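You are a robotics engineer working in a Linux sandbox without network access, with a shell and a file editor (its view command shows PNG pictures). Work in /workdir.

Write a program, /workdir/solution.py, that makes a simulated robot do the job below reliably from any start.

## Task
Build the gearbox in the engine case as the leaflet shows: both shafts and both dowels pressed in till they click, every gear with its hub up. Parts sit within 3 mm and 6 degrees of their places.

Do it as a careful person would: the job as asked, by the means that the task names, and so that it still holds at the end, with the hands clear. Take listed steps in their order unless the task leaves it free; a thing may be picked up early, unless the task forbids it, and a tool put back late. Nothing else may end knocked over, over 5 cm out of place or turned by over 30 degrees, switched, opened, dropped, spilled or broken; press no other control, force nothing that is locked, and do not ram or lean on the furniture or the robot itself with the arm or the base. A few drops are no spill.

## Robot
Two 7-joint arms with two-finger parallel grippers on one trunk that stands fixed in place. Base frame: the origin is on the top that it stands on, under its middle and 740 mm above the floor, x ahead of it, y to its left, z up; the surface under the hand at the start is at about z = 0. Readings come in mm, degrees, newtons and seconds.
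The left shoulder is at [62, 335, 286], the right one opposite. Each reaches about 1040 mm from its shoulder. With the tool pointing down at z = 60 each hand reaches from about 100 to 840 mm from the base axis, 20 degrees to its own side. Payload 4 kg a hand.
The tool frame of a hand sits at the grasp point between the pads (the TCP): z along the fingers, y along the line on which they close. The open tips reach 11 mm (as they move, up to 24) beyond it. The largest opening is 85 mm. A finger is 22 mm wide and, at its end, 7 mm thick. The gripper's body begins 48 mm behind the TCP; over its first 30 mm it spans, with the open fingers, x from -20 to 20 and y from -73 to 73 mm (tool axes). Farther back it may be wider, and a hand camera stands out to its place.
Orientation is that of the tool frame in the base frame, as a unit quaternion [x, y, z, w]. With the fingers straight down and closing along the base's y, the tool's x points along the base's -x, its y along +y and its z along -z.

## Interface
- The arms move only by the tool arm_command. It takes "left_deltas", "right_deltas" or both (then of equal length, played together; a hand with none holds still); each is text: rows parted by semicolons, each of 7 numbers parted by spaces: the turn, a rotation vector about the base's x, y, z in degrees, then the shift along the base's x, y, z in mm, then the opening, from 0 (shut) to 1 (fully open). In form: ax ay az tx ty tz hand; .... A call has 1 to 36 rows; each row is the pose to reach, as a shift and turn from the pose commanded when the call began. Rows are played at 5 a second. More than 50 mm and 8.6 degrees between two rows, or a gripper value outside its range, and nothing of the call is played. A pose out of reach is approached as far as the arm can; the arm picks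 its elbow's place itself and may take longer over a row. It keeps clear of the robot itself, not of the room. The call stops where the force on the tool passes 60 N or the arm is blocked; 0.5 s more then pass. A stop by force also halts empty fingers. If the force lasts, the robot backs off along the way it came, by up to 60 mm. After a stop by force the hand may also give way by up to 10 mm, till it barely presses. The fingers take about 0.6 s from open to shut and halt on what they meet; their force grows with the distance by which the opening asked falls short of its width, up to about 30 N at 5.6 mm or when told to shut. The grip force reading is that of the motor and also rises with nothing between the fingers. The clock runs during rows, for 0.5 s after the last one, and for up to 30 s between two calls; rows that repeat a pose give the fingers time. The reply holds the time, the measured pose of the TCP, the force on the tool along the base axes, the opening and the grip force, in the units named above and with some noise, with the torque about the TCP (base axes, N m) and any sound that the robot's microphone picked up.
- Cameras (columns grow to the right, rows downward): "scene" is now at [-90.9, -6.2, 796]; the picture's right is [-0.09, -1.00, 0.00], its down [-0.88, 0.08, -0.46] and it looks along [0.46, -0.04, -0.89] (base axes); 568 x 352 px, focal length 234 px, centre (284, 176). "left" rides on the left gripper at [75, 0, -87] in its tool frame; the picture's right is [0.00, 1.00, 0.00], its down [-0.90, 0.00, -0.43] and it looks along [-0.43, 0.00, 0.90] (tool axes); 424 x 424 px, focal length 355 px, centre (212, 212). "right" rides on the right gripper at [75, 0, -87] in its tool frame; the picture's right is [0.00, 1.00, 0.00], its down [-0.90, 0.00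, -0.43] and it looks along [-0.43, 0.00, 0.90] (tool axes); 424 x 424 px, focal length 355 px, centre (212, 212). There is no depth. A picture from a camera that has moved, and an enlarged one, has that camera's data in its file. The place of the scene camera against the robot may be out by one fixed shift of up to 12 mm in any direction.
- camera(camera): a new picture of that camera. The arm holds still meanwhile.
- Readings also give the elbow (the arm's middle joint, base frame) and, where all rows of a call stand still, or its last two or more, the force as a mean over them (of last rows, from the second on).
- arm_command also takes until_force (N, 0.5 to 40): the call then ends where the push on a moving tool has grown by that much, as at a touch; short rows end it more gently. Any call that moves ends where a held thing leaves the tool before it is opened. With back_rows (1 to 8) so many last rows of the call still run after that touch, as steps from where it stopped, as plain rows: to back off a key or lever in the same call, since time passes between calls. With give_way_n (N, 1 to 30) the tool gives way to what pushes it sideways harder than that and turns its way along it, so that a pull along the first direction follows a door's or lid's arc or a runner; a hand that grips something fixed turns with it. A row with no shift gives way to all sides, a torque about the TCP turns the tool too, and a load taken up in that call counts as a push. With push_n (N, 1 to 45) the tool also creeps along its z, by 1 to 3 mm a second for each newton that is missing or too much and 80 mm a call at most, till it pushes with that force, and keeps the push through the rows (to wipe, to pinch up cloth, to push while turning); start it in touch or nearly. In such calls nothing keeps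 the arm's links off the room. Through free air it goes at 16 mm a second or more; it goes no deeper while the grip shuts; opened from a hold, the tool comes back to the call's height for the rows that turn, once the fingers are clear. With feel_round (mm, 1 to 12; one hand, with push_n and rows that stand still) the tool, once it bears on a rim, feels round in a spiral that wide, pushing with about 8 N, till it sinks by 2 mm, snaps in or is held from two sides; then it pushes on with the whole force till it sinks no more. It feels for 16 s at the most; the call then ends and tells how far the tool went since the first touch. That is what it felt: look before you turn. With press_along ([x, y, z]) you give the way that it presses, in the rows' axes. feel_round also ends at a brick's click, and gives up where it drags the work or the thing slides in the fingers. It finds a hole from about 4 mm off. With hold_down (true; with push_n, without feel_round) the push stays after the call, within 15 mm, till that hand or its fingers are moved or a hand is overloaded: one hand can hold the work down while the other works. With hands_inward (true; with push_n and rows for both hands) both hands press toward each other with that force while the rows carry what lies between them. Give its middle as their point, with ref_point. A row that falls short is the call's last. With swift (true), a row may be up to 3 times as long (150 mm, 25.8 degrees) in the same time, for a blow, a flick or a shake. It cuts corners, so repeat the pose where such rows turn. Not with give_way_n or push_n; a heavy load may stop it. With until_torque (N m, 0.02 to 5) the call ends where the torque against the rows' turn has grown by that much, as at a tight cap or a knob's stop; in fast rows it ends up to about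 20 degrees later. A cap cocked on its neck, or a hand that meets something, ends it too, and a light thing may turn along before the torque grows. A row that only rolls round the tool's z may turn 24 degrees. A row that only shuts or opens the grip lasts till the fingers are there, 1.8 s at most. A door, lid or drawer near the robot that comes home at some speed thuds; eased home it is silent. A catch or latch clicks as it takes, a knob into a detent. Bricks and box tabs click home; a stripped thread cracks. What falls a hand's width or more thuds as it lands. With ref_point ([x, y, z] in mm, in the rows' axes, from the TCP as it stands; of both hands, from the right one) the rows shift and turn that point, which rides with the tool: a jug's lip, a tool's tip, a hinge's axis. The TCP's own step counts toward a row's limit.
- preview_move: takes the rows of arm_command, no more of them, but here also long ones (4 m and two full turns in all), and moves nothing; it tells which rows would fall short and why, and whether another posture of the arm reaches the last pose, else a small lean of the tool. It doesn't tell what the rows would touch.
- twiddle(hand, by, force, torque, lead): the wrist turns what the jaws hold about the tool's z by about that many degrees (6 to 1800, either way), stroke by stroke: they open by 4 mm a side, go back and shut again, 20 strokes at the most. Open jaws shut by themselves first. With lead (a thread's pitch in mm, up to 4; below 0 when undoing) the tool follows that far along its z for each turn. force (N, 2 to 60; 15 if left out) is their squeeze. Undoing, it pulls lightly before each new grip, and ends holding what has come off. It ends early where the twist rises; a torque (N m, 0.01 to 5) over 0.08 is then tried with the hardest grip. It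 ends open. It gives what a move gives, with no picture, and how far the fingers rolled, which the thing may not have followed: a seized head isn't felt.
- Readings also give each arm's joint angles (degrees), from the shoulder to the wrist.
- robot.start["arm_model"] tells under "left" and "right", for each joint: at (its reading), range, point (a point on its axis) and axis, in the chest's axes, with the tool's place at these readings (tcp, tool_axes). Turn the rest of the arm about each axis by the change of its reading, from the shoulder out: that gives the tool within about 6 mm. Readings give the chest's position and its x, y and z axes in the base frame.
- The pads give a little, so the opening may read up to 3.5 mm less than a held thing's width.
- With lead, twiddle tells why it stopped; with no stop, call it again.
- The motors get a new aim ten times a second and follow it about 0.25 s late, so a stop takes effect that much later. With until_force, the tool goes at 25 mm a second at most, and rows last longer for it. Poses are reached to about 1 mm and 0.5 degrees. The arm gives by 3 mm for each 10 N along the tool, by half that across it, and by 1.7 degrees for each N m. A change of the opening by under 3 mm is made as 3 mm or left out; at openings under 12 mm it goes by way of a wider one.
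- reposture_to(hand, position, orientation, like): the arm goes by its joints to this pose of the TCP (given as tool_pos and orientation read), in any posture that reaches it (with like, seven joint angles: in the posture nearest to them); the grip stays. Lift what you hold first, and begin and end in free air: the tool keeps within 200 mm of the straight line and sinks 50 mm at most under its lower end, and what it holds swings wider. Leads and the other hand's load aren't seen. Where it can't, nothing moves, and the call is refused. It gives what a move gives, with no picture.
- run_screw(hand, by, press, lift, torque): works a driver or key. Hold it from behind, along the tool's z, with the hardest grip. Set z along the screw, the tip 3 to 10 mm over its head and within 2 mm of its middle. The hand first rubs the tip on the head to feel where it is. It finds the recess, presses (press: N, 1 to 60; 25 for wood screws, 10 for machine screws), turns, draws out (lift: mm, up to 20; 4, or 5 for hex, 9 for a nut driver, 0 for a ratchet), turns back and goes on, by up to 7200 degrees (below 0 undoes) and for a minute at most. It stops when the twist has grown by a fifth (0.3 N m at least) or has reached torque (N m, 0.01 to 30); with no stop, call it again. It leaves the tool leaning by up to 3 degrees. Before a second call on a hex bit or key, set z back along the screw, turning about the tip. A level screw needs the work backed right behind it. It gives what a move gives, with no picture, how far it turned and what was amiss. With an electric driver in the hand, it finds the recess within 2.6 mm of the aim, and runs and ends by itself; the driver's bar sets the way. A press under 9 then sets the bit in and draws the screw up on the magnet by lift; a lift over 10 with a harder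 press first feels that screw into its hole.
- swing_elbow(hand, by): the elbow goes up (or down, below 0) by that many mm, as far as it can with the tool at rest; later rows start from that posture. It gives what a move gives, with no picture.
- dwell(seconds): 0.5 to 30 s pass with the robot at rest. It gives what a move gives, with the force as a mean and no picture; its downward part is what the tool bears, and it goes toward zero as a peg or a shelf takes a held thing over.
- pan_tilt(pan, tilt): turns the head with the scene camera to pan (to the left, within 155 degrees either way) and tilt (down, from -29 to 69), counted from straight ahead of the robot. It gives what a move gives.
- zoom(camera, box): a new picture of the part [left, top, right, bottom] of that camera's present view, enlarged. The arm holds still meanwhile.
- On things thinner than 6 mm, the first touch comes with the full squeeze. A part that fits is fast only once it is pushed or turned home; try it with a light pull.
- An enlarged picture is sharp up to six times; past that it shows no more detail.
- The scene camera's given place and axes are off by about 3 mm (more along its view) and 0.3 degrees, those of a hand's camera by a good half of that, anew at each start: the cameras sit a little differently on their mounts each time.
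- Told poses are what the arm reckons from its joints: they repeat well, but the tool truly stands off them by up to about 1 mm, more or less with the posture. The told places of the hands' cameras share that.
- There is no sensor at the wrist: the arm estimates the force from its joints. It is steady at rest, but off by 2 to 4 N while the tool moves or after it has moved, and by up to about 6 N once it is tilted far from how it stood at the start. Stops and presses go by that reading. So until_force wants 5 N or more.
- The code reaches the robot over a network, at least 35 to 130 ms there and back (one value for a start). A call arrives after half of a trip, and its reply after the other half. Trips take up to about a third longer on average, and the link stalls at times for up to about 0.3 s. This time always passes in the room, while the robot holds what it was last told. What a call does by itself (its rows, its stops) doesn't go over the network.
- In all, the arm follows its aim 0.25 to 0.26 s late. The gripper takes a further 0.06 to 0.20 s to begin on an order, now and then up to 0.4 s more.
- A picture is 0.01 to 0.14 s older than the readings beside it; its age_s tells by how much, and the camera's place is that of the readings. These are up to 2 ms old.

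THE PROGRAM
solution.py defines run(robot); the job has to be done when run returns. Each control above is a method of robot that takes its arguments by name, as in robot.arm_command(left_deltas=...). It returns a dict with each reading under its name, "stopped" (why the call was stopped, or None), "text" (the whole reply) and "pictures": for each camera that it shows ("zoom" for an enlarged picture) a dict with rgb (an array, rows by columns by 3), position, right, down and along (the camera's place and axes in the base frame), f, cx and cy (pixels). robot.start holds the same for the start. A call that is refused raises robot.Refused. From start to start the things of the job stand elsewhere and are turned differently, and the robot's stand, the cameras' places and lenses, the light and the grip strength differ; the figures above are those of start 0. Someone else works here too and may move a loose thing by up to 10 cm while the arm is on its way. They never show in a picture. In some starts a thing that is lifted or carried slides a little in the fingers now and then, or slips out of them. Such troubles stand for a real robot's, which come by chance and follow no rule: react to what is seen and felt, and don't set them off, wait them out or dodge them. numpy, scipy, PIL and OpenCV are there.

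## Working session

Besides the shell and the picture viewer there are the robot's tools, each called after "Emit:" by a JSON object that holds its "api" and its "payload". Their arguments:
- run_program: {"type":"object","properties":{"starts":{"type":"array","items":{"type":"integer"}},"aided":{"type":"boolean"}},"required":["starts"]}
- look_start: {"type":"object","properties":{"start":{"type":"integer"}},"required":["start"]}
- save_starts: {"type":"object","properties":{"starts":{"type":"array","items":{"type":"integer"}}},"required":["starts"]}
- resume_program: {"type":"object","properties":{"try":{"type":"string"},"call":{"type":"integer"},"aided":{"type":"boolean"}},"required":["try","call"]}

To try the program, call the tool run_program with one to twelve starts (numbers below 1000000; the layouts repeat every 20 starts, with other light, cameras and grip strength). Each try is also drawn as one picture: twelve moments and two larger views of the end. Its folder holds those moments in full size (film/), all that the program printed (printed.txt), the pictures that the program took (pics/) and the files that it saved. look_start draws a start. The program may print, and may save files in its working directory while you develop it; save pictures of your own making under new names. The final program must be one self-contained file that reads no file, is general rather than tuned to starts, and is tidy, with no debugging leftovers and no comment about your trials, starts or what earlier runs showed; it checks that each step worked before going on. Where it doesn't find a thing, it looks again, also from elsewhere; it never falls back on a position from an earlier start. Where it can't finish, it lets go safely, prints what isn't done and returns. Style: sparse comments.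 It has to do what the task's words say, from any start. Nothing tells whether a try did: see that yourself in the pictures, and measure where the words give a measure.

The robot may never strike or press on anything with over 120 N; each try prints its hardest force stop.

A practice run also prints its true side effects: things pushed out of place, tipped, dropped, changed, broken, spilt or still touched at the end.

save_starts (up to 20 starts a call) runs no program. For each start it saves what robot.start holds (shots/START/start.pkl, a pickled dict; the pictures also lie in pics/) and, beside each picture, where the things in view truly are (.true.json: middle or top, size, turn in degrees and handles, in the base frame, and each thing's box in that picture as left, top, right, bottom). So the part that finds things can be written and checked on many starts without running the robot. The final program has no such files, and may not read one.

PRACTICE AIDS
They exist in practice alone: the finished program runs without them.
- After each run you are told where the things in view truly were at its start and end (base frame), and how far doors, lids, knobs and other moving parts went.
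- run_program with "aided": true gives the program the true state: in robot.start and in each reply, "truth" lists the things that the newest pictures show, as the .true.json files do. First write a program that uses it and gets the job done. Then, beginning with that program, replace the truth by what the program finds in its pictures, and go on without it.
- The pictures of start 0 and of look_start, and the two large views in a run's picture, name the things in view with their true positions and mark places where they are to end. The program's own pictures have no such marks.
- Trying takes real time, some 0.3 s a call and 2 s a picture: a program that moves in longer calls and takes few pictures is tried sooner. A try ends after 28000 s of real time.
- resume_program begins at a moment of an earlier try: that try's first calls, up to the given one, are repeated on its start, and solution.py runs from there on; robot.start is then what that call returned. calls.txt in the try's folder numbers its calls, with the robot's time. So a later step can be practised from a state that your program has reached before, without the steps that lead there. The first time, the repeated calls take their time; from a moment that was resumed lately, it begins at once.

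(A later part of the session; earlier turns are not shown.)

Emit:
{"api": "run_program", "payload": {"starts": [300,301,302,303,304,305,306,307,308,309]}}

```text
start 300: the program ran to its end; ended at 596 s after 350 calls; force stops 0; side effects: none; picture: runs/103_start300/film.png
truly, at the start (base frame, mm): largest silver gear middle [201.0, 300.0, 15.0], turned 144.0 degrees; small black gear middle [457.0, -138.0, 20.0], turned -168.0 degrees; large silver gear middle [341.0, 234.0, 20.0], turned -17.0 degrees; middle black gear middle [275.0, -330.0, 20.0], turned -90.0 degrees; small silver gear middle [441.0, 57.0, 20.0], turned 95.0 degrees; large black gear middle [200.0, -289.0, 14.0], turned -86.0 degrees; smallest silver gear middle [233.0, 156.0, 20.0], turned 115.0 degrees; bronze bush middle [297.0, -425.0, 6.0], turned 160.0 degrees; black main shaft middle [440.0, -230.0, 71.0], turned -90.0 degrees; silver countershaft middle [440.0, -290.0, 71.0], turned -90.0 degrees; hollow dowel middle [500.0, 59.0, 5.0], turned 135.0 degrees; hollow dowel middle [420.0, -115.0, 17.0], turned -4.0 degrees; left engine case middle [321.0, -40.0, 27.0], turned -90.0 degrees; gearbox parts board middle [350.0, -40.0, 15.0], turned -90.0 degrees; gearbox leaflet middle [625.0, -40.0, 133.0], turned -90.0 degrees
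truly, at the end (base frame, mm): largest silver gear middle [325.0, -103.0, 44.0], turned 100.0 degrees; small black gear middle [325.0, -62.0, 60.0], turned -134.0 degrees; large silver gear middle [325.0, -103.0, 60.0], turned -3.0 degrees; small silver gear middle [325.0, -103.0, 76.0], turned 51.0 degrees; large black gear middle [325.0, -62.0, 92.0], turned -12.0 degrees; smallest silver gear middle [325.0, -103.0, 92.0], turned 100.0 degrees; black main shaft middle [325.0, -62.0, 75.0], turned -45.0 degrees; hollow dowel middle [368.0, -136.0, 41.0], turned -147.0 degrees; hollow dowel middle [291.0, 47.0, 41.0], turned 178.0 degrees; orange shop t-shirt middle [408.0, 533.0, 44.0], its own corners (two of the hem, then the upper outer ends) [[400.0, 627.0, 3.0], [426.0, 523.0, 2.0], [279.0, 614.0, 12.0], [467.0, 602.0, 1.0]], the middle of its top edge [376.0, 423.0, 5.0], 12% lying open

start 301: the program ran to its end; ended at 625 s after 337 calls; force stops 0; side effects: none; picture: runs/103_start301/film.png
truly, at the start (base frame, mm): largest silver gear middle [223.0, 175.0, 20.0], turned -73.0 degrees; small black gear middle [384.0, -223.0, 20.0], turned -66.0 degrees; large silver gear middle [427.0, 305.0, 20.0], turned 36.0 degrees; middle black gear middle [185.0, -326.0, 8.0], turned -21.0 degrees; small silver gear middle [475.0, 84.0, 20.0], turned -78.0 degrees; large black gear middle [180.0, -84.0, 8.0], turned 13.0 degrees; smallest silver gear middle [269.0, 288.0, 20.0], turned -101.0 degrees; bronze bush middle [245.0, -422.0, 6.0], turned -161.0 degrees; black main shaft middle [440.0, -230.0, 71.0], turned -90.0 degrees; silver countershaft middle [440.0, -290.0, 71.0], turned -90.0 degrees; hollow dowel middle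 [424.0, -31.0, 18.0], turned -73.0 degrees; gearbox leaflet middle [618.0, -31.0, 133.0], turned -90.0 degrees; left engine case middle [321.0, -40.0, 27.0], turned -90.0 degrees; gearbox parts board middle [350.0, -40.0, 15.0], turned -90.0 degrees
truly, at the end (base frame, mm): largest silver gear middle [326.0, -103.0, 44.0], turned -73.0 degrees; large silver gear middle [325.0, -103.0, 60.0], turned 40.0 degrees; small silver gear middle [325.0, -104.0, 76.0], turned -78.0 degrees; large black gear middle [325.0, -62.0, 92.0], turned -63.0 degrees; smallest silver gear middle [326.0, -103.0, 92.0], turned -71.0 degrees; black main shaft middle [325.0, -62.0, 75.0], turned -45.0 degrees; hollow dowel middle [368.0, -136.0, 41.0], turned 163.0 degrees; orange shop t-shirt middle [407.0, 533.0, 44.0], its own corners (two of the hem, then the upper outer ends) [[399.0, 627.0, 3.0], [426.0, 523.0, 2.0], [279.0, 614.0, 12.0], [467.0, 602.0, 1.0]], the middle of its top edge [376.0, 423.0, 5.0], 12% lying open

start 302: the program ran to its end; ended at 605 s after 339 calls; force stops 0; side effects: none; picture: runs/103_start302/film.png
truly, at the start (base frame, mm): largest silver gear middle [237.0, 308.0, 20.0], turned 127.0 degrees; small black gear middle [475.0, 150.0, 20.0], turned 147.0 degrees; large silver gear middle [296.0, 426.0, 15.0], turned -55.0 degrees; middle black gear middle [196.0, -278.0, 8.0], turned -45.0 degrees; small silver gear middle [457.0, 35.0, 20.0], turned 3.0 degrees; large black gear middle [180.0, -62.0, 8.0], turned -147.0 degrees; smallest silver gear middle [197.0, 181.0, 8.0], turned 133.0 degrees; bronze bush middle [476.0, -248.0, 18.0], turned -88.0 degrees; black main shaft middle [440.0, -130.0, 71.0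], turned -90.0 degrees; silver countershaft middle [440.0, -190.0, 71.0], turned -90.0 degrees; hollow dowel middle [411.0, 203.0, 17.0], turned 169.0 degrees; left engine case middle [321.0, 60.0, 27.0], turned -90.0 degrees; gearbox parts board middle [350.0, 60.0, 15.0], turned -90.0 degrees; gearbox leaflet middle [616.0, 7.0, 133.0], turned -91.0 degrees
truly, at the end (base frame, mm): largest silver gear middle [326.0, -3.0, 44.0], turned 155.0 degrees; small black gear middle [326.0, 39.0, 60.0], turned 145.0 degrees; large silver gear middle [326.0, -2.0, 60.0], turned -134.0 degrees; small silver gear middle [325.0, -2.0, 76.0], turned 34.0 degrees; large black gear middle [326.0, 38.0, 92.0], turned 138.0 degrees; smallest silver gear middle [326.0, -3.0, 92.0], turned 58.0 degrees; black main shaft middle [325.0, 39.0, 75.0], turned -41.0 degrees; hollow dowel middle [368.0, -36.0, 41.0], turned 62.0 degrees; hollow dowel middle [290.0, 147.0, 41.0], turned -26.0 degrees; orange shop t-shirt middle [407.0, 633.0, 44.0], its own corners (two of the hem, then the upper outer ends) [[399.0, 727.0, 3.0], [426.0, 623.0, 2.0], [279.0, 714.0, 12.0], [467.0, 702.0, 1.0]], the middle of its top edge [375.0, 523.0, 5.0], 12% lying open

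start 303: the program ran to its end; ended at 610 s after 351 calls; force stops 0; side effects: none; picture: runs/103_start303/film.png
truly, at the start (base frame, mm): largest silver gear middle [127.0, 121.0, 8.0], turned 13.0 degrees; small black gear middle [248.0, -228.0, 20.0], turned -175.0 degrees; large silver gear middle [405.0, 318.0, 17.0], turned 160.0 degrees; middle black gear middle [205.0, -357.0, 20.0], turned -38.0 degrees; small silver gear middle [313.0, 138.0, 20.0], turned -112.0 degrees; large black gear middle [150.0, -121.0, 14.0], turned -84.0 degrees; smallest silver gear middle [149.0, 266.0, 8.0], turned 57.0 degrees; bronze bush middle [271.0, -373.0, 18.0], turned 36.0 degrees; black main shaft middle [390.0, -230.0, 71.0], turned -90.0 degrees; silver countershaft middle [390.0, -290.0, 71.0], turned -90.0 degrees; hollow dowel middle [364.0, 109.0, 17.0], turned -90.0 degrees; hollow dowel middle [429.0, -157.0, 17.0], turned -159.0 degrees; gearbox leaflet middle [565.0, -91.0, 133.0], turned -90.0 degrees; gearbox parts board middle [300.0, -40.0, 15.0], turned -90.0 degrees; left engine case middle [271.0, -40.0, 27.0], turned -90.0 degrees
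truly, at the end (base frame, mm): largest silver gear middle [275.0, -103.0, 44.0], turned -53.0 degrees; large silver gear middle [275.0, -103.0, 60.0], turned 130.0 degrees; small silver gear middle [275.0, -103.0, 76.0], turned -112.0 degrees; large black gear middle [275.0, -62.0, 92.0], turned 20.0 degrees; smallest silver gear middle [275.0, -103.0, 92.0], turned -19.0 degrees; black main shaft middle [275.0, -62.0, 75.0], turned -31.0 degrees; silver countershaft middle [275.0, -103.0, 75.0], turned -59.0 degrees; hollow dowel middle [318.0, -136.0, 41.0], turned -175.0 degrees; hollow dowel middle [241.0, 47.0, 41.0], turned 139.0 degrees; orange shop t-shirt middle [357.0, 533.0, 44.0], its own corners (two of the hem, then the upper outer ends) [[349.0, 627.0, 3.0], [376.0, 523.0, 2.0], [229.0, 614.0, 12.0], [417.0, 602.0, 1.0]], the middle of its top edge [326.0, 423.0, 5.0], 12% lying open

start 304: the program ran to its end; ended at 613 s after 341 calls; force stops 0; side effects: none; picture: runs/103_start304/film.png
truly, at the start (base frame, mm): largest silver gear middle [235.0, 286.0, 20.0], turned -122.0 degrees; small black gear middle [449.0, 34.0, 20.0], turned 32.0 degrees; large silver gear middle [430.0, 296.0, 20.0], turned -16.0 degrees; middle black gear middle [183.0, -326.0, 8.0], turned 73.0 degrees; small silver gear middle [469.0, 101.0, 20.0], turned 113.0 degrees; large black gear middle [199.0, -107.0, 14.0], turned -139.0 degrees; smallest silver gear middle [191.0, 185.0, 8.0], turned -30.0 degrees; bronze bush middle [204.0, -418.0, 6.0], turned 160.0 degrees; black main shaft middle [440.0, -230.0, 71.0], turned -90.0 degrees; silver countershaft middle [440.0, -290.0, 71.0], turned -90.0 degrees; hollow dowel middle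 [310.0, 118.0, 17.0], turned 146.0 degrees; hollow dowel middle [501.0, 177.0, 5.0], turned 177.0 degrees; left engine case middle [321.0, -40.0, 27.0], turned -90.0 degrees; gearbox parts board middle [350.0, -40.0, 15.0], turned -90.0 degrees; gearbox leaflet middle [621.0, 4.0, 133.0], turned -87.0 degrees
truly, at the end (base frame, mm): largest silver gear middle [325.0, -103.0, 44.0], turned -151.0 degrees; small black gear middle [325.0, -62.0, 60.0], turned 32.0 degrees; large silver gear middle [325.0, -103.0, 60.0], turned -61.0 degrees; small silver gear middle [325.0, -103.0, 76.0], turned 67.0 degrees; large black gear middle [325.0, -62.0, 92.0], turned -51.0 degrees; smallest silver gear middle [325.0, -103.0, 92.0], turned -105.0 degrees; black main shaft middle [325.0, -62.0, 75.0], turned -75.0 degrees; hollow dowel middle [368.0, -136.0, 41.0], turned 45.0 degrees; hollow dowel middle [291.0, 47.0, 41.0], turned -179.0 degrees; orange shop t-shirt middle [407.0, 533.0, 44.0], its own corners (two of the hem, then the upper outer ends) [[399.0, 627.0, 3.0], [426.0, 523.0, 2.0], [279.0, 614.0, 12.0], [467.0, 602.0, 1.0]], the middle of its top edge [376.0, 423.0, 5.0], 12% lying open

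start 305: the program ran to its end; ended at 685 s after 381 calls; force stops 0; side effects: none; picture: runs/103_start305/film.png
truly, at the start (base frame, mm): largest silver gear middle [144.0, 133.0, 14.0], turned -160.0 degrees; small black gear middle [306.0, -141.0, 20.0], turned -180.0 degrees; large silver gear middle [394.0, 325.0, 20.0], turned 13.0 degrees; middle black gear middle [162.0, -321.0, 16.0], turned 68.0 degrees; small silver gear middle [390.0, -100.0, 20.0], turned -51.0 degrees; large black gear middle [150.0, -91.0, 14.0], turned 67.0 degrees; smallest silver gear middle [159.0, 214.0, 15.0], turned 48.0 degrees; bronze bush middle [243.0, -380.0, 6.0], turned -27.0 degrees; black main shaft middle [390.0, -180.0, 71.0], turned -90.0 degrees; silver countershaft middle [390.0, -240.0, 71.0], turned -90.0 degrees; gearbox leaflet middle [558.0, 21.0, 133.0], turned -94.0 degrees; gearbox parts board middle [300.0, 10.0, 15.0], turned -90.0 degrees; left engine case middle [271.0, 10.0, 27.0], turned -90.0 degrees
truly, at the end (base frame, mm): largest silver gear middle [275.0, -53.0, 44.0], turned 157.0 degrees; large silver gear middle [275.0, -53.0, 60.0], turned -32.0 degrees; small silver gear middle [275.0, -53.0, 76.0], turned -51.0 degrees; large black gear middle [275.0, -12.0, 92.0], turned 96.0 degrees; smallest silver gear middle [276.0, -53.0, 92.0], turned -29.0 degrees; black main shaft middle [275.0, -12.0, 75.0], turned -82.0 degrees; hollow dowel middle [318.0, -86.0, 41.0], turned 22.0 degrees; orange shop t-shirt middle [357.0, 583.0, 44.0], its own corners (two of the hem, then the upper outer ends) [[349.0, 677.0, 3.0], [376.0, 573.0, 2.0], [229.0, 664.0, 12.0], [417.0, 652.0, 1.0]], the middle of its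 top edge [326.0, 473.0, 5.0], 12% lying open

start 306: the program ran to its end; ended at 626 s after 356 calls; force stops 0; side effects: none; picture: runs/103_start306/film.png
truly, at the start (base frame, mm): largest silver gear middle [175.0, 319.0, 20.0], turned 154.0 degrees; small black gear middle [439.0, 88.0, 15.0], turned 49.0 degrees; large silver gear middle [200.0, 437.0, 8.0], turned -54.0 degrees; middle black gear middle [194.0, -245.0, 20.0], turned 138.0 degrees; small silver gear middle [423.0, 176.0, 20.0], turned 103.0 degrees; large black gear middle [121.0, -70.0, 8.0], turned 12.0 degrees; smallest silver gear middle [134.0, 196.0, 8.0], turned 145.0 degrees; bronze bush middle [351.0, -172.0, 18.0], turned 95.0 degrees; black main shaft middle [390.0, -130.0, 71.0], turned -90.0 degrees; silver countershaft middle [390.0, -190.0, 71.0], turned -90.0 degrees; hollow dowel middle [392.0, 229.0, 17.0], turned -38.0 degrees; hollow dowel middle [422.0, -162.0, 17.0], turned 177.0 degrees; left engine case middle [271.0, 60.0, 27.0], turned -90.0 degrees; gearbox parts board middle [300.0, 60.0, 15.0], turned -90.0 degrees; gearbox leaflet middle [575.0, 47.0, 133.0], turned -88.0 degrees
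truly, at the end (base frame, mm): largest silver gear middle [275.0, -3.0, 44.0], turned 138.0 degrees; small black gear middle [275.0, 38.0, 60.0], turned -17.0 degrees; large silver gear middle [275.0, -3.0, 60.0], turned 129.0 degrees; small silver gear middle [275.0, -3.0, 76.0], turned 88.0 degrees; large black gear middle [275.0, 38.0, 92.0], turned 71.0 degrees; smallest silver gear middle [275.0, -3.0, 92.0], turned 86.0 degrees; bronze bush middle [275.0, -3.0, 105.0], turned 96.0 degrees; black main shaft middle [275.0, 38.0, 75.0], turned -90.0 degrees; silver countershaft middle [275.0, -3.0, 75.0], turned -45.0 degrees; hollow dowel middle [241.0, 147.0, 41.0], turned -119.0 degrees; hollow dowel middle [318.0, -36.0, 41.0], turned -90.0 degrees; orange shop t-shirt middle [357.0, 633.0, 44.0], its own corners (two of the hem, then the upper outer ends) [[349.0, 727.0, 3.0], [376.0, 623.0, 2.0], [229.0, 714.0, 12.0], [417.0, 702.0, 1.0]], the middle of its top edge [325.0, 523.0, 5.0], 12% lying open

start 307: the program ran to its end; ended at 575 s after 339 calls; force stops 0; side effects: none; picture: runs/103_start307/film.png
truly, at the start (base frame, mm): largest silver gear middle [133.0, 68.0, 8.0], turned 101.0 degrees; small black gear middle [414.0, -190.0, 20.0], turned -126.0 degrees; large silver gear middle [341.0, 222.0, 20.0], turned 113.0 degrees; middle black gear middle [175.0, -357.0, 20.0], turned 16.0 degrees; small silver gear middle [378.0, 114.0, 20.0], turned -121.0 degrees; large black gear middle [153.0, -131.0, 15.0], turned 56.0 degrees; smallest silver gear middle [202.0, 193.0, 20.0], turned 81.0 degrees; bronze bush middle [378.0, -438.0, 18.0], turned 7.0 degrees; black main shaft middle [390.0, -280.0, 71.0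], turned -90.0 degrees; silver countershaft middle [390.0, -340.0, 71.0], turned -90.0 degrees; hollow dowel middle [255.0, -270.0, 17.0], turned 105.0 degrees; hollow dowel middle [427.0, -55.0, 17.0], turned 134.0 degrees; gearbox leaflet middle [561.0, -59.0, 133.0], turned -88.0 degrees; left engine case middle [271.0, -90.0, 27.0], turned -90.0 degrees; gearbox parts board middle [300.0, -90.0, 15.0], turned -90.0 degrees
truly, at the end (base frame, mm): largest silver gear middle [275.0, -153.0, 44.0], turned 24.0 degrees; small black gear middle [276.0, -112.0, 60.0], turned -84.0 degrees; large silver gear middle [276.0, -153.0, 60.0], turned 122.0 degrees; small silver gear middle [276.0, -153.0, 76.0], turned -91.0 degrees; large black gear middle [276.0, -112.0, 92.0], turned 144.0 degrees; smallest silver gear middle [276.0, -153.0, 92.0], turned 80.0 degrees; black main shaft middle [275.0, -112.0, 75.0], turned -60.0 degrees; hollow dowel middle [318.0, -186.0, 41.0], turned 127.0 degrees; orange shop t-shirt middle [358.0, 483.0, 44.0], its own corners (two of the hem, then the upper outer ends) [[350.0, 577.0, 3.0], [376.0, 473.0, 2.0], [229.0, 564.0, 12.0], [417.0, 552.0, 1.0]], the middle of its top edge [326.0, 373.0, 5.0], 12% lying open

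start 308: the program ran to its end; ended at 776 s after 437 calls; force stops 0; side effects: none; picture: runs/103_start308/film.png
truly, at the start (base frame, mm): largest silver gear middle [126.0, 190.0, 8.0], turned 3.0 degrees; small black gear middle [418.0, 128.0, 20.0], turned 112.0 degrees; large silver gear middle [422.0, 381.0, 20.0], turned 166.0 degrees; middle black gear middle [207.0, -198.0, 20.0], turned 61.0 degrees; small silver gear middle [356.0, 265.0, 20.0], turned -143.0 degrees; large black gear middle [310.0, -174.0, 20.0], turned -51.0 degrees; smallest silver gear middle [219.0, 396.0, 20.0], turned 159.0 degrees; bronze bush middle [272.0, -248.0, 18.0], turned -113.0 degrees; black main shaft middle [390.0, -130.0, 71.0], turned -90.0 degrees; silver countershaft middle [390.0, -190.0, 71.0], turned -90.0 degrees; gearbox leaflet middle [566.0, 108.0, 133.0], turned -93.0 degrees; gearbox parts board middle [300.0, 60.0, 15.0], turned -90.0 degrees; left engine case middle [271.0, 60.0, 27.0], turned -90.0 degrees; orange shop t-shirt middle [358.0, 633.0, 44.0], its own corners (two of the hem, then the upper outer ends) [[350.0, 727.0, 3.0], [376.0, 623.0, 2.0], [229.0, 714.0, 12.0], [417.0, 702.0, 1.0]], the middle of its top edge [326.0, 523.0, 5.0], 12% lying open
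truly, at the end (base frame, mm): largest silver gear middle [275.0, -3.0, 44.0], turned -22.0 degrees; small black gear middle [275.0, 38.0, 60.0], turned 64.0 degrees; large silver gear middle [275.0, -3.0, 60.0], turned 115.0 degrees; small silver gear middle [275.0, -3.0, 76.0], turned 142.0 degrees; large black gear middle [275.0, 38.0, 92.0], turned 0.0 degrees; smallest silver gear middle [275.0, -3.0, 92.0], turned 99.0 degrees; hollow dowel middle [318.0, -36.0, 41.0], turned -125.0 degrees; orange shop t-shirt middle [358.0, 633.0, 44.0], its own corners (two of the hem, then the upper outer ends) [[350.0, 727.0, 3.0], [376.0, 623.0, 2.0], [229.0, 714.0, 12.0], [417.0, 702.0, 1.0]], the middle of its top edge [326.0, 523.0, 5.0], 12% lying open

start 309: the program ran to its end; ended at 519 s after 308 calls; force stops 0; side effects: none; picture: runs/103_start309/film.png
truly, at the start (base frame, mm): largest silver gear middle [199.0, 174.0, 15.0], turned -164.0 degrees; small black gear middle [328.0, -264.0, 20.0], turned 144.0 degrees; large silver gear middle [369.0, 290.0, 20.0], turned 35.0 degrees; middle black gear middle [199.0, -371.0, 8.0], turned -20.0 degrees; small silver gear middle [449.0, 67.0, 20.0], turned 7.0 degrees; large black gear middle [184.0, -36.0, 8.0], turned 155.0 degrees; smallest silver gear middle [209.0, 294.0, 15.0], turned 32.0 degrees; bronze bush middle [452.0, -379.0, 18.0], turned 115.0 degrees; black main shaft middle [440.0, -230.0, 71.0], turned -90.0 degrees; silver countershaft middle [440.0, -290.0, 71.0], turned -90.0 degrees; hollow dowel middle [410.0, 125.0, 17.0], turned -168.0 degrees; hollow dowel middle [479.0, -125.0, 17.0], turned -140.0 degrees; left engine case middle [321.0, -40.0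, 27.0], turned -90.0 degrees; gearbox parts board middle [350.0, -40.0, 15.0], turned -90.0 degrees; gearbox leaflet middle [613.0, -43.0, 133.0], turned -89.0 degrees
truly, at the end (base frame, mm): largest silver gear middle [325.0, -103.0, 44.0], turned 136.0 degrees; large silver gear middle [325.0, -103.0, 60.0], turned -9.0 degrees; small silver gear middle [325.0, -103.0, 76.0], turned -23.0 degrees; large black gear middle [325.0, -62.0, 92.0], turned 80.0 degrees; smallest silver gear middle [325.0, -103.0, 92.0], turned -29.0 degrees; bronze bush middle [325.0, -103.0, 105.0], turned -155.0 degrees; black main shaft middle [325.0, -62.0, 75.0], turned -45.0 degrees; silver countershaft middle [325.0, -103.0, 75.0], turned -60.0 degrees; hollow dowel middle [291.0, 47.0, 41.0], turned -14.0 degrees; hollow dowel middle [368.0, -136.0, 41.0], turned 112.0 degrees; orange shop t-shirt middle [407.0, 533.0, 44.0], its own corners (two of the hem, then the upper outer ends) [[399.0, 627.0, 3.0], [426.0, 523.0, 2.0], [279.0, 614.0, 12.0], [467.0, 602.0, 1.0]], the middle of its top edge [376.0, 423.0, 5.0], 12% lying open
```

```bash
cd /workdir; for d in runs/103_*; do echo $d $(wc -l < $d/calls.txt) pan_tilts: $(grep -n pan_tilt $d/calls.txt | cut -d: -f1 | tr '\n' ' ') printed: $(cat $d/printed.txt 2>/dev/null); done
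```

```text
runs/103_start300 349 pan_tilts: 13 240 printed:
runs/103_start301 336 pan_tilts: 13 printed:
runs/103_start302 339 pan_tilts: 13 printed:
runs/103_start303 351 pan_tilts: 13 292 printed:
runs/103_start304 341 pan_tilts: 13 printed:
runs/103_start305 381 pan_tilts: 13 38 350 printed:
runs/103_start306 356 pan_tilts: 13 printed:
runs/103_start307 339 pan_tilts: 13 101 printed:
runs/103_start308 437 pan_tilts: 13 202 304 406 printed:
runs/103_start309 308 pan_tilts: 13 printed:
```

Emit:
{"api": "run_program", "payload": {"starts": [310,311,312,313,314,315,316,317,318,319]}}

```text
start 310: the program ran to its end; ended at 656 s after 378 calls; force stops 0; side effects: none; picture: runs/104_start310/film.png
truly, at the start (base frame, mm): largest silver gear middle [194.0, 416.0, 14.0], turned -166.0 degrees; small black gear middle [366.0, -44.0, 20.0], turned 77.0 degrees; large silver gear middle [367.0, 342.0, 20.0], turned 32.0 degrees; middle black gear middle [177.0, -195.0, 8.0], turned -22.0 degrees; small silver gear middle [467.0, 8.0, 20.0], turned 98.0 degrees; large black gear middle [197.0, 84.0, 8.0], turned 83.0 degrees; smallest silver gear middle [183.0, 323.0, 8.0], turned -14.0 degrees; bronze bush middle [298.0, -233.0, 18.0], turned 85.0 degrees; black main shaft middle [440.0, -80.0, 71.0], turned -90.0 degrees; silver countershaft middle [440.0, -140.0, 71.0], turned -90.0 degrees; hollow dowel middle [416.0, 24.0, 19.0], turned -85.0 degrees; hollow dowel middle [507.0, 175.0, 5.0], turned -47.0 degrees; left engine case middle [321.0, 110.0, 27.0], turned -90.0 degrees; orange shop t-shirt middle [408.0, 683.0, 44.0], its own corners (two of the hem, then the upper outer ends) [[400.0, 777.0, 3.0], [426.0, 673.0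, 2.0], [279.0, 764.0, 12.0], [467.0, 752.0, 1.0]], the middle of its top edge [376.0, 573.0, 5.0], 12% lying open; gearbox parts board middle [350.0, 110.0, 15.0], turned -90.0 degrees; gearbox leaflet middle [625.0, 110.0, 133.0], turned -90.0 degrees
truly, at the end (base frame, mm): largest silver gear middle [325.0, 47.0, 44.0], turned 115.0 degrees; large silver gear middle [325.0, 47.0, 60.0], turned -75.0 degrees; small silver gear middle [325.0, 47.0, 76.0], turned 113.0 degrees; large black gear middle [325.0, 88.0, 92.0], turned -20.0 degrees; smallest silver gear middle [326.0, 47.0, 92.0], turned -74.0 degrees; black main shaft middle [325.0, 88.0, 75.0], turned -45.0 degrees; hollow dowel middle [368.0, 14.0, 41.0], turned -152.0 degrees; orange shop t-shirt middle [408.0, 683.0, 44.0], its own corners (two of the hem, then the upper outer ends) [[400.0, 777.0, 3.0], [426.0, 673.0, 2.0], [279.0, 764.0, 12.0], [467.0, 752.0, 1.0]], the middle of its top edge [376.0, 573.0, 5.0], 12% lying open

start 311: the program ran to its end; ended at 644 s after 347 calls; force stops 0; side effects: none; picture: runs/104_start311/film.png
truly, at the start (base frame, mm): largest silver gear middle [153.0, 183.0, 16.0], turned -11.0 degrees; small black gear middle [429.0, -122.0, 20.0], turned 14.0 degrees; large silver gear middle [418.0, 202.0, 20.0], turned -14.0 degrees; middle black gear middle [153.0, -327.0, 14.0], turned -57.0 degrees; small silver gear middle [295.0, 157.0, 20.0], turned -172.0 degrees; large black gear middle [148.0, 12.0, 14.0], turned -152.0 degrees; smallest silver gear middle [192.0, 294.0, 20.0], turned -18.0 degrees; bronze bush middle [439.0, -320.0, 12.0], turned -21.0 degrees; black main shaft middle [390.0, -230.0, 71.0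], turned -90.0 degrees; silver countershaft middle [390.0, -290.0, 71.0], turned -90.0 degrees; hollow dowel middle [382.0, -190.0, 17.0], turned -30.0 degrees; gearbox leaflet middle [575.0, -40.0, 133.0], turned -90.0 degrees; gearbox parts board middle [300.0, -40.0, 15.0], turned -90.0 degrees; left engine case middle [271.0, -40.0, 27.0], turned -90.0 degrees
truly, at the end (base frame, mm): largest silver gear middle [275.0, -103.0, 44.0], turned -45.0 degrees; large silver gear middle [275.0, -103.0, 60.0], turned -56.0 degrees; small silver gear middle [275.0, -103.0, 76.0], turned -157.0 degrees; large black gear middle [275.0, -62.0, 92.0], turned -63.0 degrees; smallest silver gear middle [275.0, -103.0, 92.0], turned 12.0 degrees; bronze bush middle [275.0, -103.0, 105.0], turned -2.0 degrees; black main shaft middle [275.0, -62.0, 75.0], turned -60.0 degrees; silver countershaft middle [275.0, -103.0, 75.0], turned -30.0 degrees; hollow dowel middle [318.0, -136.0, 41.0], turned -146.0 degrees; orange shop t-shirt middle [357.0, 533.0, 44.0], its own corners (two of the hem, then the upper outer ends) [[349.0, 627.0, 3.0], [376.0, 523.0, 2.0], [229.0, 614.0, 12.0], [417.0, 602.0, 1.0]], the middle of its top edge [326.0, 423.0, 5.0], 12% lying open

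start 312: the program ran to its end; ended at 703 s after 376 calls; force stops 0; side effects: none; picture: runs/104_start312/film.png
truly, at the start (base frame, mm): largest silver gear middle [170.0, 128.0, 8.0], turned -23.0 degrees; small black gear middle [490.0, -194.0, 15.0], turned -40.0 degrees; large silver gear middle [346.0, 331.0, 15.0], turned 118.0 degrees; middle black gear middle [268.0, -300.0, 20.0], turned -122.0 degrees; small silver gear middle [486.0, 175.0, 18.0], turned 176.0 degrees; large black gear middle [177.0, -78.0, 8.0], turned 119.0 degrees; smallest silver gear middle [207.0, 262.0, 15.0], turned -177.0 degrees; bronze bush middle [416.0, -370.0, 18.0], turned 85.0 degrees; black main shaft middle [440.0, -230.0, 71.0], turned -90.0 degrees; silver countershaft middle [440.0, -290.0, 71.0], turned -90.0 degrees; hollow dowel middle [503.0, 22.0, 5.0], turned -165.0 degrees; hollow dowel middle [293.0, -187.0, 17.0], turned -135.0 degrees; left engine case middle [321.0, -40.0, 27.0], turned -90.0 degrees; gearbox parts board middle [350.0, -40.0, 15.0], turned -90.0 degrees; gearbox leaflet middle [628.0, -20.0, 133.0], turned -90.0 degrees
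truly, at the end (base frame, mm): largest silver gear middle [325.0, -103.0, 44.0], turned -38.0 degrees; large silver gear middle [325.0, -103.0, 60.0], turned 91.0 degrees; small silver gear middle [325.0, -103.0, 76.0], turned -76.0 degrees; large black gear middle [325.0, -62.0, 92.0], turned 59.0 degrees; smallest silver gear middle [325.0, -103.0, 92.0], turned 124.0 degrees; black main shaft middle [325.0, -62.0, 75.0], turned -31.0 degrees; hollow dowel middle [368.0, -136.0, 41.0], turned -82.0 degrees; orange shop t-shirt middle [408.0, 533.0, 44.0], its own corners (two of the hem, then the upper outer ends) [[400.0, 627.0, 3.0], [426.0, 523.0, 2.0], [279.0, 614.0, 12.0], [467.0, 602.0, 1.0]], the middle of its top edge [376.0, 423.0, 5.0], 12% lying open

start 313: the program ran to its end; ended at 545 s after 310 calls; force stops 0; side effects: none; picture: runs/104_start313/film.png
truly, at the start (base frame, mm): largest silver gear middle [230.0, 222.0, 20.0], turned 82.0 degrees; small black gear middle [473.0, -137.0, 20.0], turned -143.0 degrees; large silver gear middle [432.0, 219.0, 20.0], turned 101.0 degrees; middle black gear middle [211.0, -322.0, 16.0], turned -54.0 degrees; small silver gear middle [434.0, 62.0, 21.0], turned 167.0 degrees; large black gear middle [174.0, -119.0, 8.0], turned 80.0 degrees; smallest silver gear middle [237.0, 294.0, 20.0], turned 159.0 degrees; bronze bush middle [297.0, -424.0, 6.0], turned 25.0 degrees; black main shaft middle [440.0, -230.0, 71.0], turned -90.0 degrees; silver countershaft middle [440.0, -290.0, 71.0], turned -90.0 degrees; hollow dowel middle [404.0, 117.0, 17.0], turned 135.0 degrees; hollow dowel middle [468.0, 119.0, 17.0], turned 177.0 degrees; left engine case middle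 [321.0, -40.0, 27.0], turned -90.0 degrees; gearbox parts board middle [350.0, -40.0, 15.0], turned -90.0 degrees; gearbox leaflet middle [628.0, -20.0, 133.0], turned -89.0 degrees
truly, at the end (base frame, mm): largest silver gear middle [325.0, -103.0, 44.0], turned 40.0 degrees; small black gear middle [325.0, -62.0, 60.0], turned -125.0 degrees; large silver gear middle [325.0, -103.0, 60.0], turned 148.0 degrees; small silver gear middle [325.0, -103.0, 76.0], turned 122.0 degrees; large black gear middle [325.0, -62.0, 92.0], turned 140.0 degrees; smallest silver gear middle [326.0, -103.0, 92.0], turned -171.0 degrees; bronze bush middle [325.0, -103.0, 105.0], turned 26.0 degrees; black main shaft middle [325.0, -62.0, 75.0], turned -30.0 degrees; silver countershaft middle [325.0, -103.0, 75.0], turned -104.0 degrees; hollow dowel middle [368.0, -136.0, 41.0], turned 18.0 degrees; hollow dowel middle [291.0, 47.0, 41.0], turned -79.0 degrees; orange shop t-shirt middle [408.0, 533.0, 44.0], its own corners (two of the hem, then the upper outer ends) [[400.0, 627.0, 3.0], [426.0, 523.0, 2.0], [279.0, 614.0, 12.0], [467.0, 602.0, 1.0]], the middle of its top edge [376.0, 423.0, 5.0], 12% lying open

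start 314: the program ran to its end; ended at 683 s after 407 calls; force stops 0; side effects: none; picture: runs/104_start314/film.png
truly, at the start (base frame, mm): largest silver gear middle [198.0, 143.0, 15.0], turned -63.0 degrees; small black gear middle [479.0, -144.0, 20.0], turned -23.0 degrees; large silver gear middle [308.0, 282.0, 20.0], turned 83.0 degrees; middle black gear middle [176.0, -304.0, 8.0], turned -49.0 degrees; small silver gear middle [456.0, 118.0, 20.0], turned 33.0 degrees; large black gear middle [238.0, -202.0, 20.0], turned -124.0 degrees; smallest silver gear middle [203.0, 254.0, 14.0], turned 128.0 degrees; bronze bush middle [301.0, -431.0, 6.0], turned 45.0 degrees; black main shaft middle [440.0, -230.0, 71.0], turned -90.0 degrees; silver countershaft middle [440.0, -290.0, 71.0], turned -90.0 degrees; hollow dowel middle [498.0, -191.0, 5.0], turned 151.0 degrees; hollow dowel middle [439.0, 49.0, 17.0], turned 139.0 degrees; left engine case middle [321.0, -40.0, 27.0], turned -90.0 degrees; gearbox parts board middle [350.0, -40.0, 15.0], turned -90.0 degrees; gearbox leaflet middle [630.0, -18.0, 133.0], turned -91.0 degrees
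truly, at the end (base frame, mm): largest silver gear middle [325.0, -103.0, 44.0], turned -125.0 degrees; small black gear middle [325.0, -62.0, 60.0], turned 19.0 degrees; large silver gear middle [325.0, -103.0, 60.0], turned 55.0 degrees; small silver gear middle [325.0, -103.0, 76.0], turned 63.0 degrees; large black gear middle [326.0, -62.0, 92.0], turned -94.0 degrees; smallest silver gear middle [325.0, -103.0, 92.0], turned 104.0 degrees; black main shaft middle [325.0, -62.0, 75.0], turned -60.0 degrees; silver countershaft middle [325.0, -103.0, 75.0], turned -45.0 degrees; hollow dowel middle [291.0, 47.0, 41.0], turned -114.0 degrees; hollow dowel middle [368.0, -136.0, 41.0], turned -170.0 degrees; orange shop t-shirt middle [407.0, 533.0, 44.0], its own corners (two of the hem, then the upper outer ends) [[399.0, 627.0, 3.0], [426.0, 523.0, 2.0], [279.0, 614.0, 12.0], [467.0, 602.0, 1.0]], the middle of its top edge [376.0, 423.0, 5.0], 12% lying open

start 315: the program ran to its end; ended at 631 s after 347 calls; force stops 0; side effects: none; picture: runs/104_start315/film.png
truly, at the start (base frame, mm): largest silver gear middle [246.0, 279.0, 20.0], turned -178.0 degrees; small black gear middle [472.0, -74.0, 20.0], turned -35.0 degrees; large silver gear middle [371.0, 417.0, 18.0], turned 98.0 degrees; middle black gear middle [256.0, -263.0, 20.0], turned -176.0 degrees; small silver gear middle [487.0, 148.0, 17.0], turned 16.0 degrees; large black gear middle [205.0, -13.0, 15.0], turned 164.0 degrees; smallest silver gear middle [204.0, 186.0, 14.0], turned 57.0 degrees; bronze bush middle [394.0, -201.0, 18.0], turned -164.0 degrees; black main shaft middle [440.0, -130.0, 71.0], turned -90.0 degrees; silver countershaft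 middle [440.0, -190.0, 71.0], turned -90.0 degrees; hollow dowel middle [489.0, 16.0, 5.0], turned -162.0 degrees; gearbox leaflet middle [625.0, 60.0, 133.0], turned -90.0 degrees; left engine case middle [321.0, 60.0, 27.0], turned -90.0 degrees; gearbox parts board middle [350.0, 60.0, 15.0], turned -90.0 degrees; orange shop t-shirt middle [408.0, 633.0, 44.0], its own corners (two of the hem, then the upper outer ends) [[400.0, 727.0, 3.0], [426.0, 623.0, 2.0], [279.0, 714.0, 12.0], [467.0, 702.0, 1.0]], the middle of its top edge [376.0, 523.0, 5.0], 12% lying open
truly, at the end (base frame, mm): largest silver gear middle [325.0, -3.0, 44.0], turned 163.0 degrees; large silver gear middle [325.0, -3.0, 60.0], turned 65.0 degrees; small silver gear middle [325.0, -3.0, 76.0], turned -48.0 degrees; large black gear middle [325.0, 38.0, 92.0], turned 60.0 degrees; smallest silver gear middle [325.0, -3.0, 92.0], turned -34.0 degrees; bronze bush middle [325.0, -3.0, 105.0], turned -119.0 degrees; black main shaft middle [325.0, 38.0, 75.0], turned -45.0 degrees; silver countershaft middle [325.0, -3.0, 75.0], turned -45.0 degrees; hollow dowel middle [368.0, -37.0, 41.0], turned 133.0 degrees; orange shop t-shirt middle [408.0, 633.0, 44.0], its own corners (two of the hem, then the upper outer ends) [[400.0, 727.0, 3.0], [426.0, 623.0, 2.0], [279.0, 714.0, 12.0], [467.0, 702.0, 1.0]], the middle of its top edge [376.0, 523.0, 5.0], 12% lying open

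start 316: the program ran to its end; ended at 545 s after 311 calls; force stops 0; side effects: none; picture: runs/104_start316/film.png
truly, at the start (base frame, mm): largest silver gear middle [213.0, 366.0, 18.0], turned -88.0 degrees; small black gear middle [454.0, -16.0, 20.0], turned 43.0 degrees; large silver gear middle [422.0, 423.0, 16.0], turned 99.0 degrees; middle black gear middle [244.0, -270.0, 20.0], turned 43.0 degrees; small silver gear middle [444.0, 275.0, 20.0], turned 70.0 degrees; large black gear middle [190.0, 36.0, 8.0], turned -127.0 degrees; smallest silver gear middle [188.0, 186.0, 8.0], turned -170.0 degrees; bronze bush middle [401.0, -267.0, 18.0], turned -117.0 degrees; black main shaft middle [440.0, -130.0, 71.0], turned -90.0 degrees; silver countershaft middle [440.0, -190.0, 71.0], turned -90.0 degrees; hollow dowel middle [431.0, 169.0, 17.0], turned 168.0 degrees; hollow dowel middle [477.0, -167.0, 17.0], turned -112.0 degrees; left engine case middle [321.0, 60.0, 27.0], turned -90.0 degrees; gearbox parts board middle [350.0, 60.0, 15.0], turned -90.0 degrees; gearbox leaflet middle [615.0, 54.0, 133.0], turned -90.0 degrees
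truly, at the end (base frame, mm): largest silver gear middle [325.0, -3.0, 44.0], turned -88.0 degrees; large silver gear middle [325.0, -3.0, 60.0], turned 42.0 degrees; small silver gear middle [325.0, -3.0, 76.0], turned -5.0 degrees; large black gear middle [325.0, 38.0, 92.0], turned 143.0 degrees; smallest silver gear middle [326.0, -3.0, 92.0], turned 114.0 degrees; black main shaft middle [325.0, 38.0, 75.0], turned -75.0 degrees; hollow dowel middle [291.0, 147.0, 41.0], turned -103.0 degrees; hollow dowel middle [368.0, -36.0, 41.0], turned -56.0 degrees; orange shop t-shirt middle [408.0, 633.0, 44.0], its own corners (two of the hem, then the upper outer ends) [[400.0, 727.0, 3.0], [426.0, 623.0, 2.0], [279.0, 714.0, 12.0], [467.0, 702.0, 1.0]], the middle of its top edge [376.0, 523.0, 5.0], 12% lying open

start 317: the program ran to its end; ended at 550 s after 320 calls; force stops 0; side effects: none; picture: runs/104_start317/film.png
truly, at the start (base frame, mm): largest silver gear middle [196.0, 332.0, 15.0], turned -67.0 degrees; small black gear middle [387.0, -125.0, 20.0], turned -11.0 degrees; large silver gear middle [449.0, 409.0, 20.0], turned 75.0 degrees; middle black gear middle [245.0, -266.0, 20.0], turned -80.0 degrees; small silver gear middle [447.0, 172.0, 20.0], turned -84.0 degrees; large black gear middle [202.0, -105.0, 14.0], turned 71.0 degrees; smallest silver gear middle [242.0, 217.0, 20.0], turned 98.0 degrees; bronze bush middle [360.0, -254.0, 18.0], turned 88.0 degrees; black main shaft middle [440.0, -130.0, 71.0], turned -90.0 degrees; silver countershaft middle [440.0, -190.0, 71.0], turned -90.0 degrees; hollow dowel middle [392.0, -166.0, 17.0], turned -10.0 degrees; hollow dowel middle [468.0, -52.0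, 17.0], turned 104.0 degrees; gearbox leaflet middle [609.0, 140.0, 133.0], turned -92.0 degrees; left engine case middle [321.0, 60.0, 27.0], turned -90.0 degrees; gearbox parts board middle [350.0, 60.0, 15.0], turned -90.0 degrees; orange shop t-shirt middle [407.0, 633.0, 44.0], its own corners (two of the hem, then the upper outer ends) [[399.0, 727.0, 3.0], [426.0, 623.0, 2.0], [279.0, 714.0, 12.0], [467.0, 702.0, 1.0]], the middle of its top edge [375.0, 523.0, 5.0], 12% lying open
truly, at the end (base frame, mm): largest silver gear middle [325.0, -3.0, 44.0], turned -82.0 degrees; large silver gear middle [325.0, -3.0, 60.0], turned -44.0 degrees; small silver gear middle [325.0, -3.0, 76.0], turned -128.0 degrees; large black gear middle [325.0, 38.0, 92.0], turned -36.0 degrees; smallest silver gear middle [326.0, -3.0, 92.0], turned 83.0 degrees; black main shaft middle [325.0, 38.0, 75.0], turned -74.0 degrees; hollow dowel middle [368.0, -36.0, 41.0], turned -22.0 degrees; orange shop t-shirt middle [407.0, 633.0, 44.0], its own corners (two of the hem, then the upper outer ends) [[399.0, 727.0, 3.0], [426.0, 623.0, 2.0], [279.0, 714.0, 12.0], [467.0, 702.0, 1.0]], the middle of its top edge [375.0, 523.0, 5.0], 12% lying open

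start 318: the program ran to its end; ended at 619 s after 353 calls; force stops 0; side effects: none; picture: runs/104_start318/film.png
truly, at the start (base frame, mm): largest silver gear middle [133.0, 94.0, 8.0], turned 89.0 degrees; small black gear middle [336.0, -205.0, 20.0], turned -117.0 degrees; large silver gear middle [294.0, 284.0, 20.0], turned 123.0 degrees; middle black gear middle [213.0, -361.0, 20.0], turned -105.0 degrees; small silver gear middle [389.0, 42.0, 20.0], turned -95.0 degrees; large black gear middle [146.0, -215.0, 8.0], turned -166.0 degrees; smallest silver gear middle [226.0, 195.0, 20.0], turned -138.0 degrees; bronze bush middle [354.0, -417.0, 6.0], turned 80.0 degrees; black main shaft middle [390.0, -230.0, 71.0], turned -90.0 degrees; silver countershaft middle [390.0, -290.0, 71.0], turned -90.0 degrees; hollow dowel middle [438.0, 58.0, 5.0], turned -164.0 degrees; hollow dowel middle [454.0, 161.0, 5.0], turned 63.0 degrees; gearbox leaflet middle [575.0, -40.0, 133.0], turned -90.0 degrees; left engine case middle [271.0, -40.0, 27.0], turned -90.0 degrees; gearbox parts board middle [300.0, -40.0, 15.0], turned -90.0 degrees
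truly, at the end (base frame, mm): largest silver gear middle [275.0, -103.0, 44.0], turned 22.0 degrees; small black gear middle [275.0, -61.0, 60.0], turned -126.0 degrees; large silver gear middle [275.0, -103.0, 60.0], turned 172.0 degrees; small silver gear middle [275.0, -103.0, 76.0], turned -140.0 degrees; large black gear middle [276.0, -62.0, 92.0], turned -76.0 degrees; smallest silver gear middle [276.0, -103.0, 92.0], turned -138.0 degrees; bronze bush middle [275.0, -103.0, 105.0], turned 81.0 degrees; black main shaft middle [275.0, -62.0, 75.0], turned -61.0 degrees; silver countershaft middle [275.0, -103.0, 75.0], turned -31.0 degrees; hollow dowel middle [318.0, -136.0, 41.0], turned -110.0 degrees; hollow dowel middle [241.0, 47.0, 41.0], turned 85.0 degrees; orange shop t-shirt middle [357.0, 533.0, 44.0], its own corners (two of the hem, then the upper outer ends) [[349.0, 627.0, 3.0], [376.0, 523.0, 2.0], [229.0, 614.0, 12.0], [417.0, 602.0, 1.0]], the middle of its top edge [326.0, 423.0, 5.0], 12% lying open

start 319: the program ran to its end; ended at 699 s after 383 calls; force stops 0; side effects: none; picture: runs/104_start319/film.png
truly, at the start (base frame, mm): largest silver gear middle [208.0, 175.0, 20.0], turned -15.0 degrees; small black gear middle [446.0, -137.0, 8.0], turned 51.0 degrees; large silver gear middle [253.0, 274.0, 20.0], turned 116.0 degrees; middle black gear middle [191.0, -313.0, 20.0], turned -18.0 degrees; small silver gear middle [354.0, 164.0, 20.0], turned 73.0 degrees; large black gear middle [134.0, -133.0, 8.0], turned 170.0 degrees; smallest silver gear middle [142.0, 252.0, 8.0], turned 105.0 degrees; bronze bush middle [418.0, -365.0, 18.0], turned 115.0 degrees; black main shaft middle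 [390.0, -230.0, 71.0], turned -90.0 degrees; silver countershaft middle [390.0, -290.0, 71.0], turned -90.0 degrees; hollow dowel middle [407.0, -164.0, 17.0], turned 49.0 degrees; hollow dowel middle [444.0, 122.0, 5.0], turned -107.0 degrees; gearbox leaflet middle [575.0, -40.0, 133.0], turned -90.0 degrees; gearbox parts board middle [300.0, -40.0, 15.0], turned -90.0 degrees; left engine case middle [271.0, -40.0, 27.0], turned -90.0 degrees
truly, at the end (base frame, mm): largest silver gear middle [275.0, -103.0, 44.0], turned -13.0 degrees; large silver gear middle [275.0, -103.0, 60.0], turned 116.0 degrees; small silver gear middle [275.0, -103.0, 76.0], turned 103.0 degrees; large black gear middle [276.0, -62.0, 92.0], turned -115.0 degrees; smallest silver gear middle [275.0, -103.0, 92.0], turned 30.0 degrees; black main shaft middle [275.0, -62.0, 75.0], turned -31.0 degrees; hollow dowel middle [318.0, -136.0, 41.0], turned 92.0 degrees; hollow dowel middle [241.0, 47.0, 41.0], turned -132.0 degrees; orange shop t-shirt middle [357.0, 533.0, 44.0], its own corners (two of the hem, then the upper outer ends) [[349.0, 627.0, 3.0], [376.0, 523.0, 2.0], [229.0, 614.0, 12.0], [417.0, 602.0, 1.0]], the middle of its top edge [326.0, 423.0, 5.0], 12% lying open
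```

```bash
cd /workdir; for d in runs/103_* runs/104_*; do echo $d $(wc -l < $d/calls.txt) last: $(tail -1 $d/calls.txt | cut -c1-40) pan_tilts: $(grep -n pan_tilt $d/calls.txt | cut -d: -f1 | tr '\n' ' ') printed: $(cat $d/printed.txt 2>/dev/null); done; ls runs/103_start300 runs/103_start300/film; head -3 runs/103_start300/calls.txt | cut -c1-200
```

```text
runs/103_start300 349 last: 349 596.2 s arm_command pan_tilts: 13 240 printed:
runs/103_start301 336 last: 336 625.2 s arm_command pan_tilts: 13 printed:
runs/103_start302 339 last: 339 604.7 s arm_command pan_tilts: 13 printed:
runs/103_start303 351 last: 351 610.1 s arm_command pan_tilts: 13 292 printed:
runs/103_start304 341 last: 341 613.3 s arm_command pan_tilts: 13 printed:
runs/103_start305 381 last: 381 685.0 s arm_command pan_tilts: 13 38 350 printed:
runs/103_start306 356 last: 356 626.0 s arm_command pan_tilts: 13 printed:
runs/103_start307 339 last: 339 574.9 s arm_command pan_tilts: 13 101 printed:
runs/103_start308 437 last: 437 775.9 s arm_command pan_tilts: 13 202 304 406 printed:
runs/103_start309 308 last: 308 519.4 s arm_command pan_tilts: 13 printed:
runs/104_start310 378 last: 378 655.5 s arm_command pan_tilts: 13 87 132 250 printed:
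runs/104_start311 347 last: 347 643.9 s arm_command pan_tilts: 13 printed:
runs/104_start312 376 last: 376 702.7 s arm_command pan_tilts: 13 246 printed:
runs/104_start313 309 last: 309 544.9 s arm_command pan_tilts: 13 printed:
runs/104_start314 407 last: 407 682.8 s arm_command pan_tilts: 13 76 181 377 printed:
runs/104_start315 347 last: 347 630.5 s arm_command pan_tilts: 13 printed:
runs/104_start316 311 last: 311 545.2 s arm_command pan_tilts: 13 printed:
runs/104_start317 320 last: 320 550.3 s arm_command pan_tilts: 13 printed:
runs/104_start318 352 last: 352 619.3 s arm_command pan_tilts: 13 150 printed:
runs/104_start319 383 last: 383 698.4 s arm_command pan_tilts: 13 96 printed:
runs/103_start300:
calls.txt
film
film.png
pics
printed.txt
solution.py

runs/103_start300/film:
00_0s.png
01_24s.png
02_58s.png
03_90s.png
04_119s.png
05_151s.png
06_191s.png
07_239s.png
08_301s.png
09_397s.png
10_499s.png
11_596s.png
1 1.9 s arm_command
2 4.5 s arm_command
3 5.4 s swing_elbow
```

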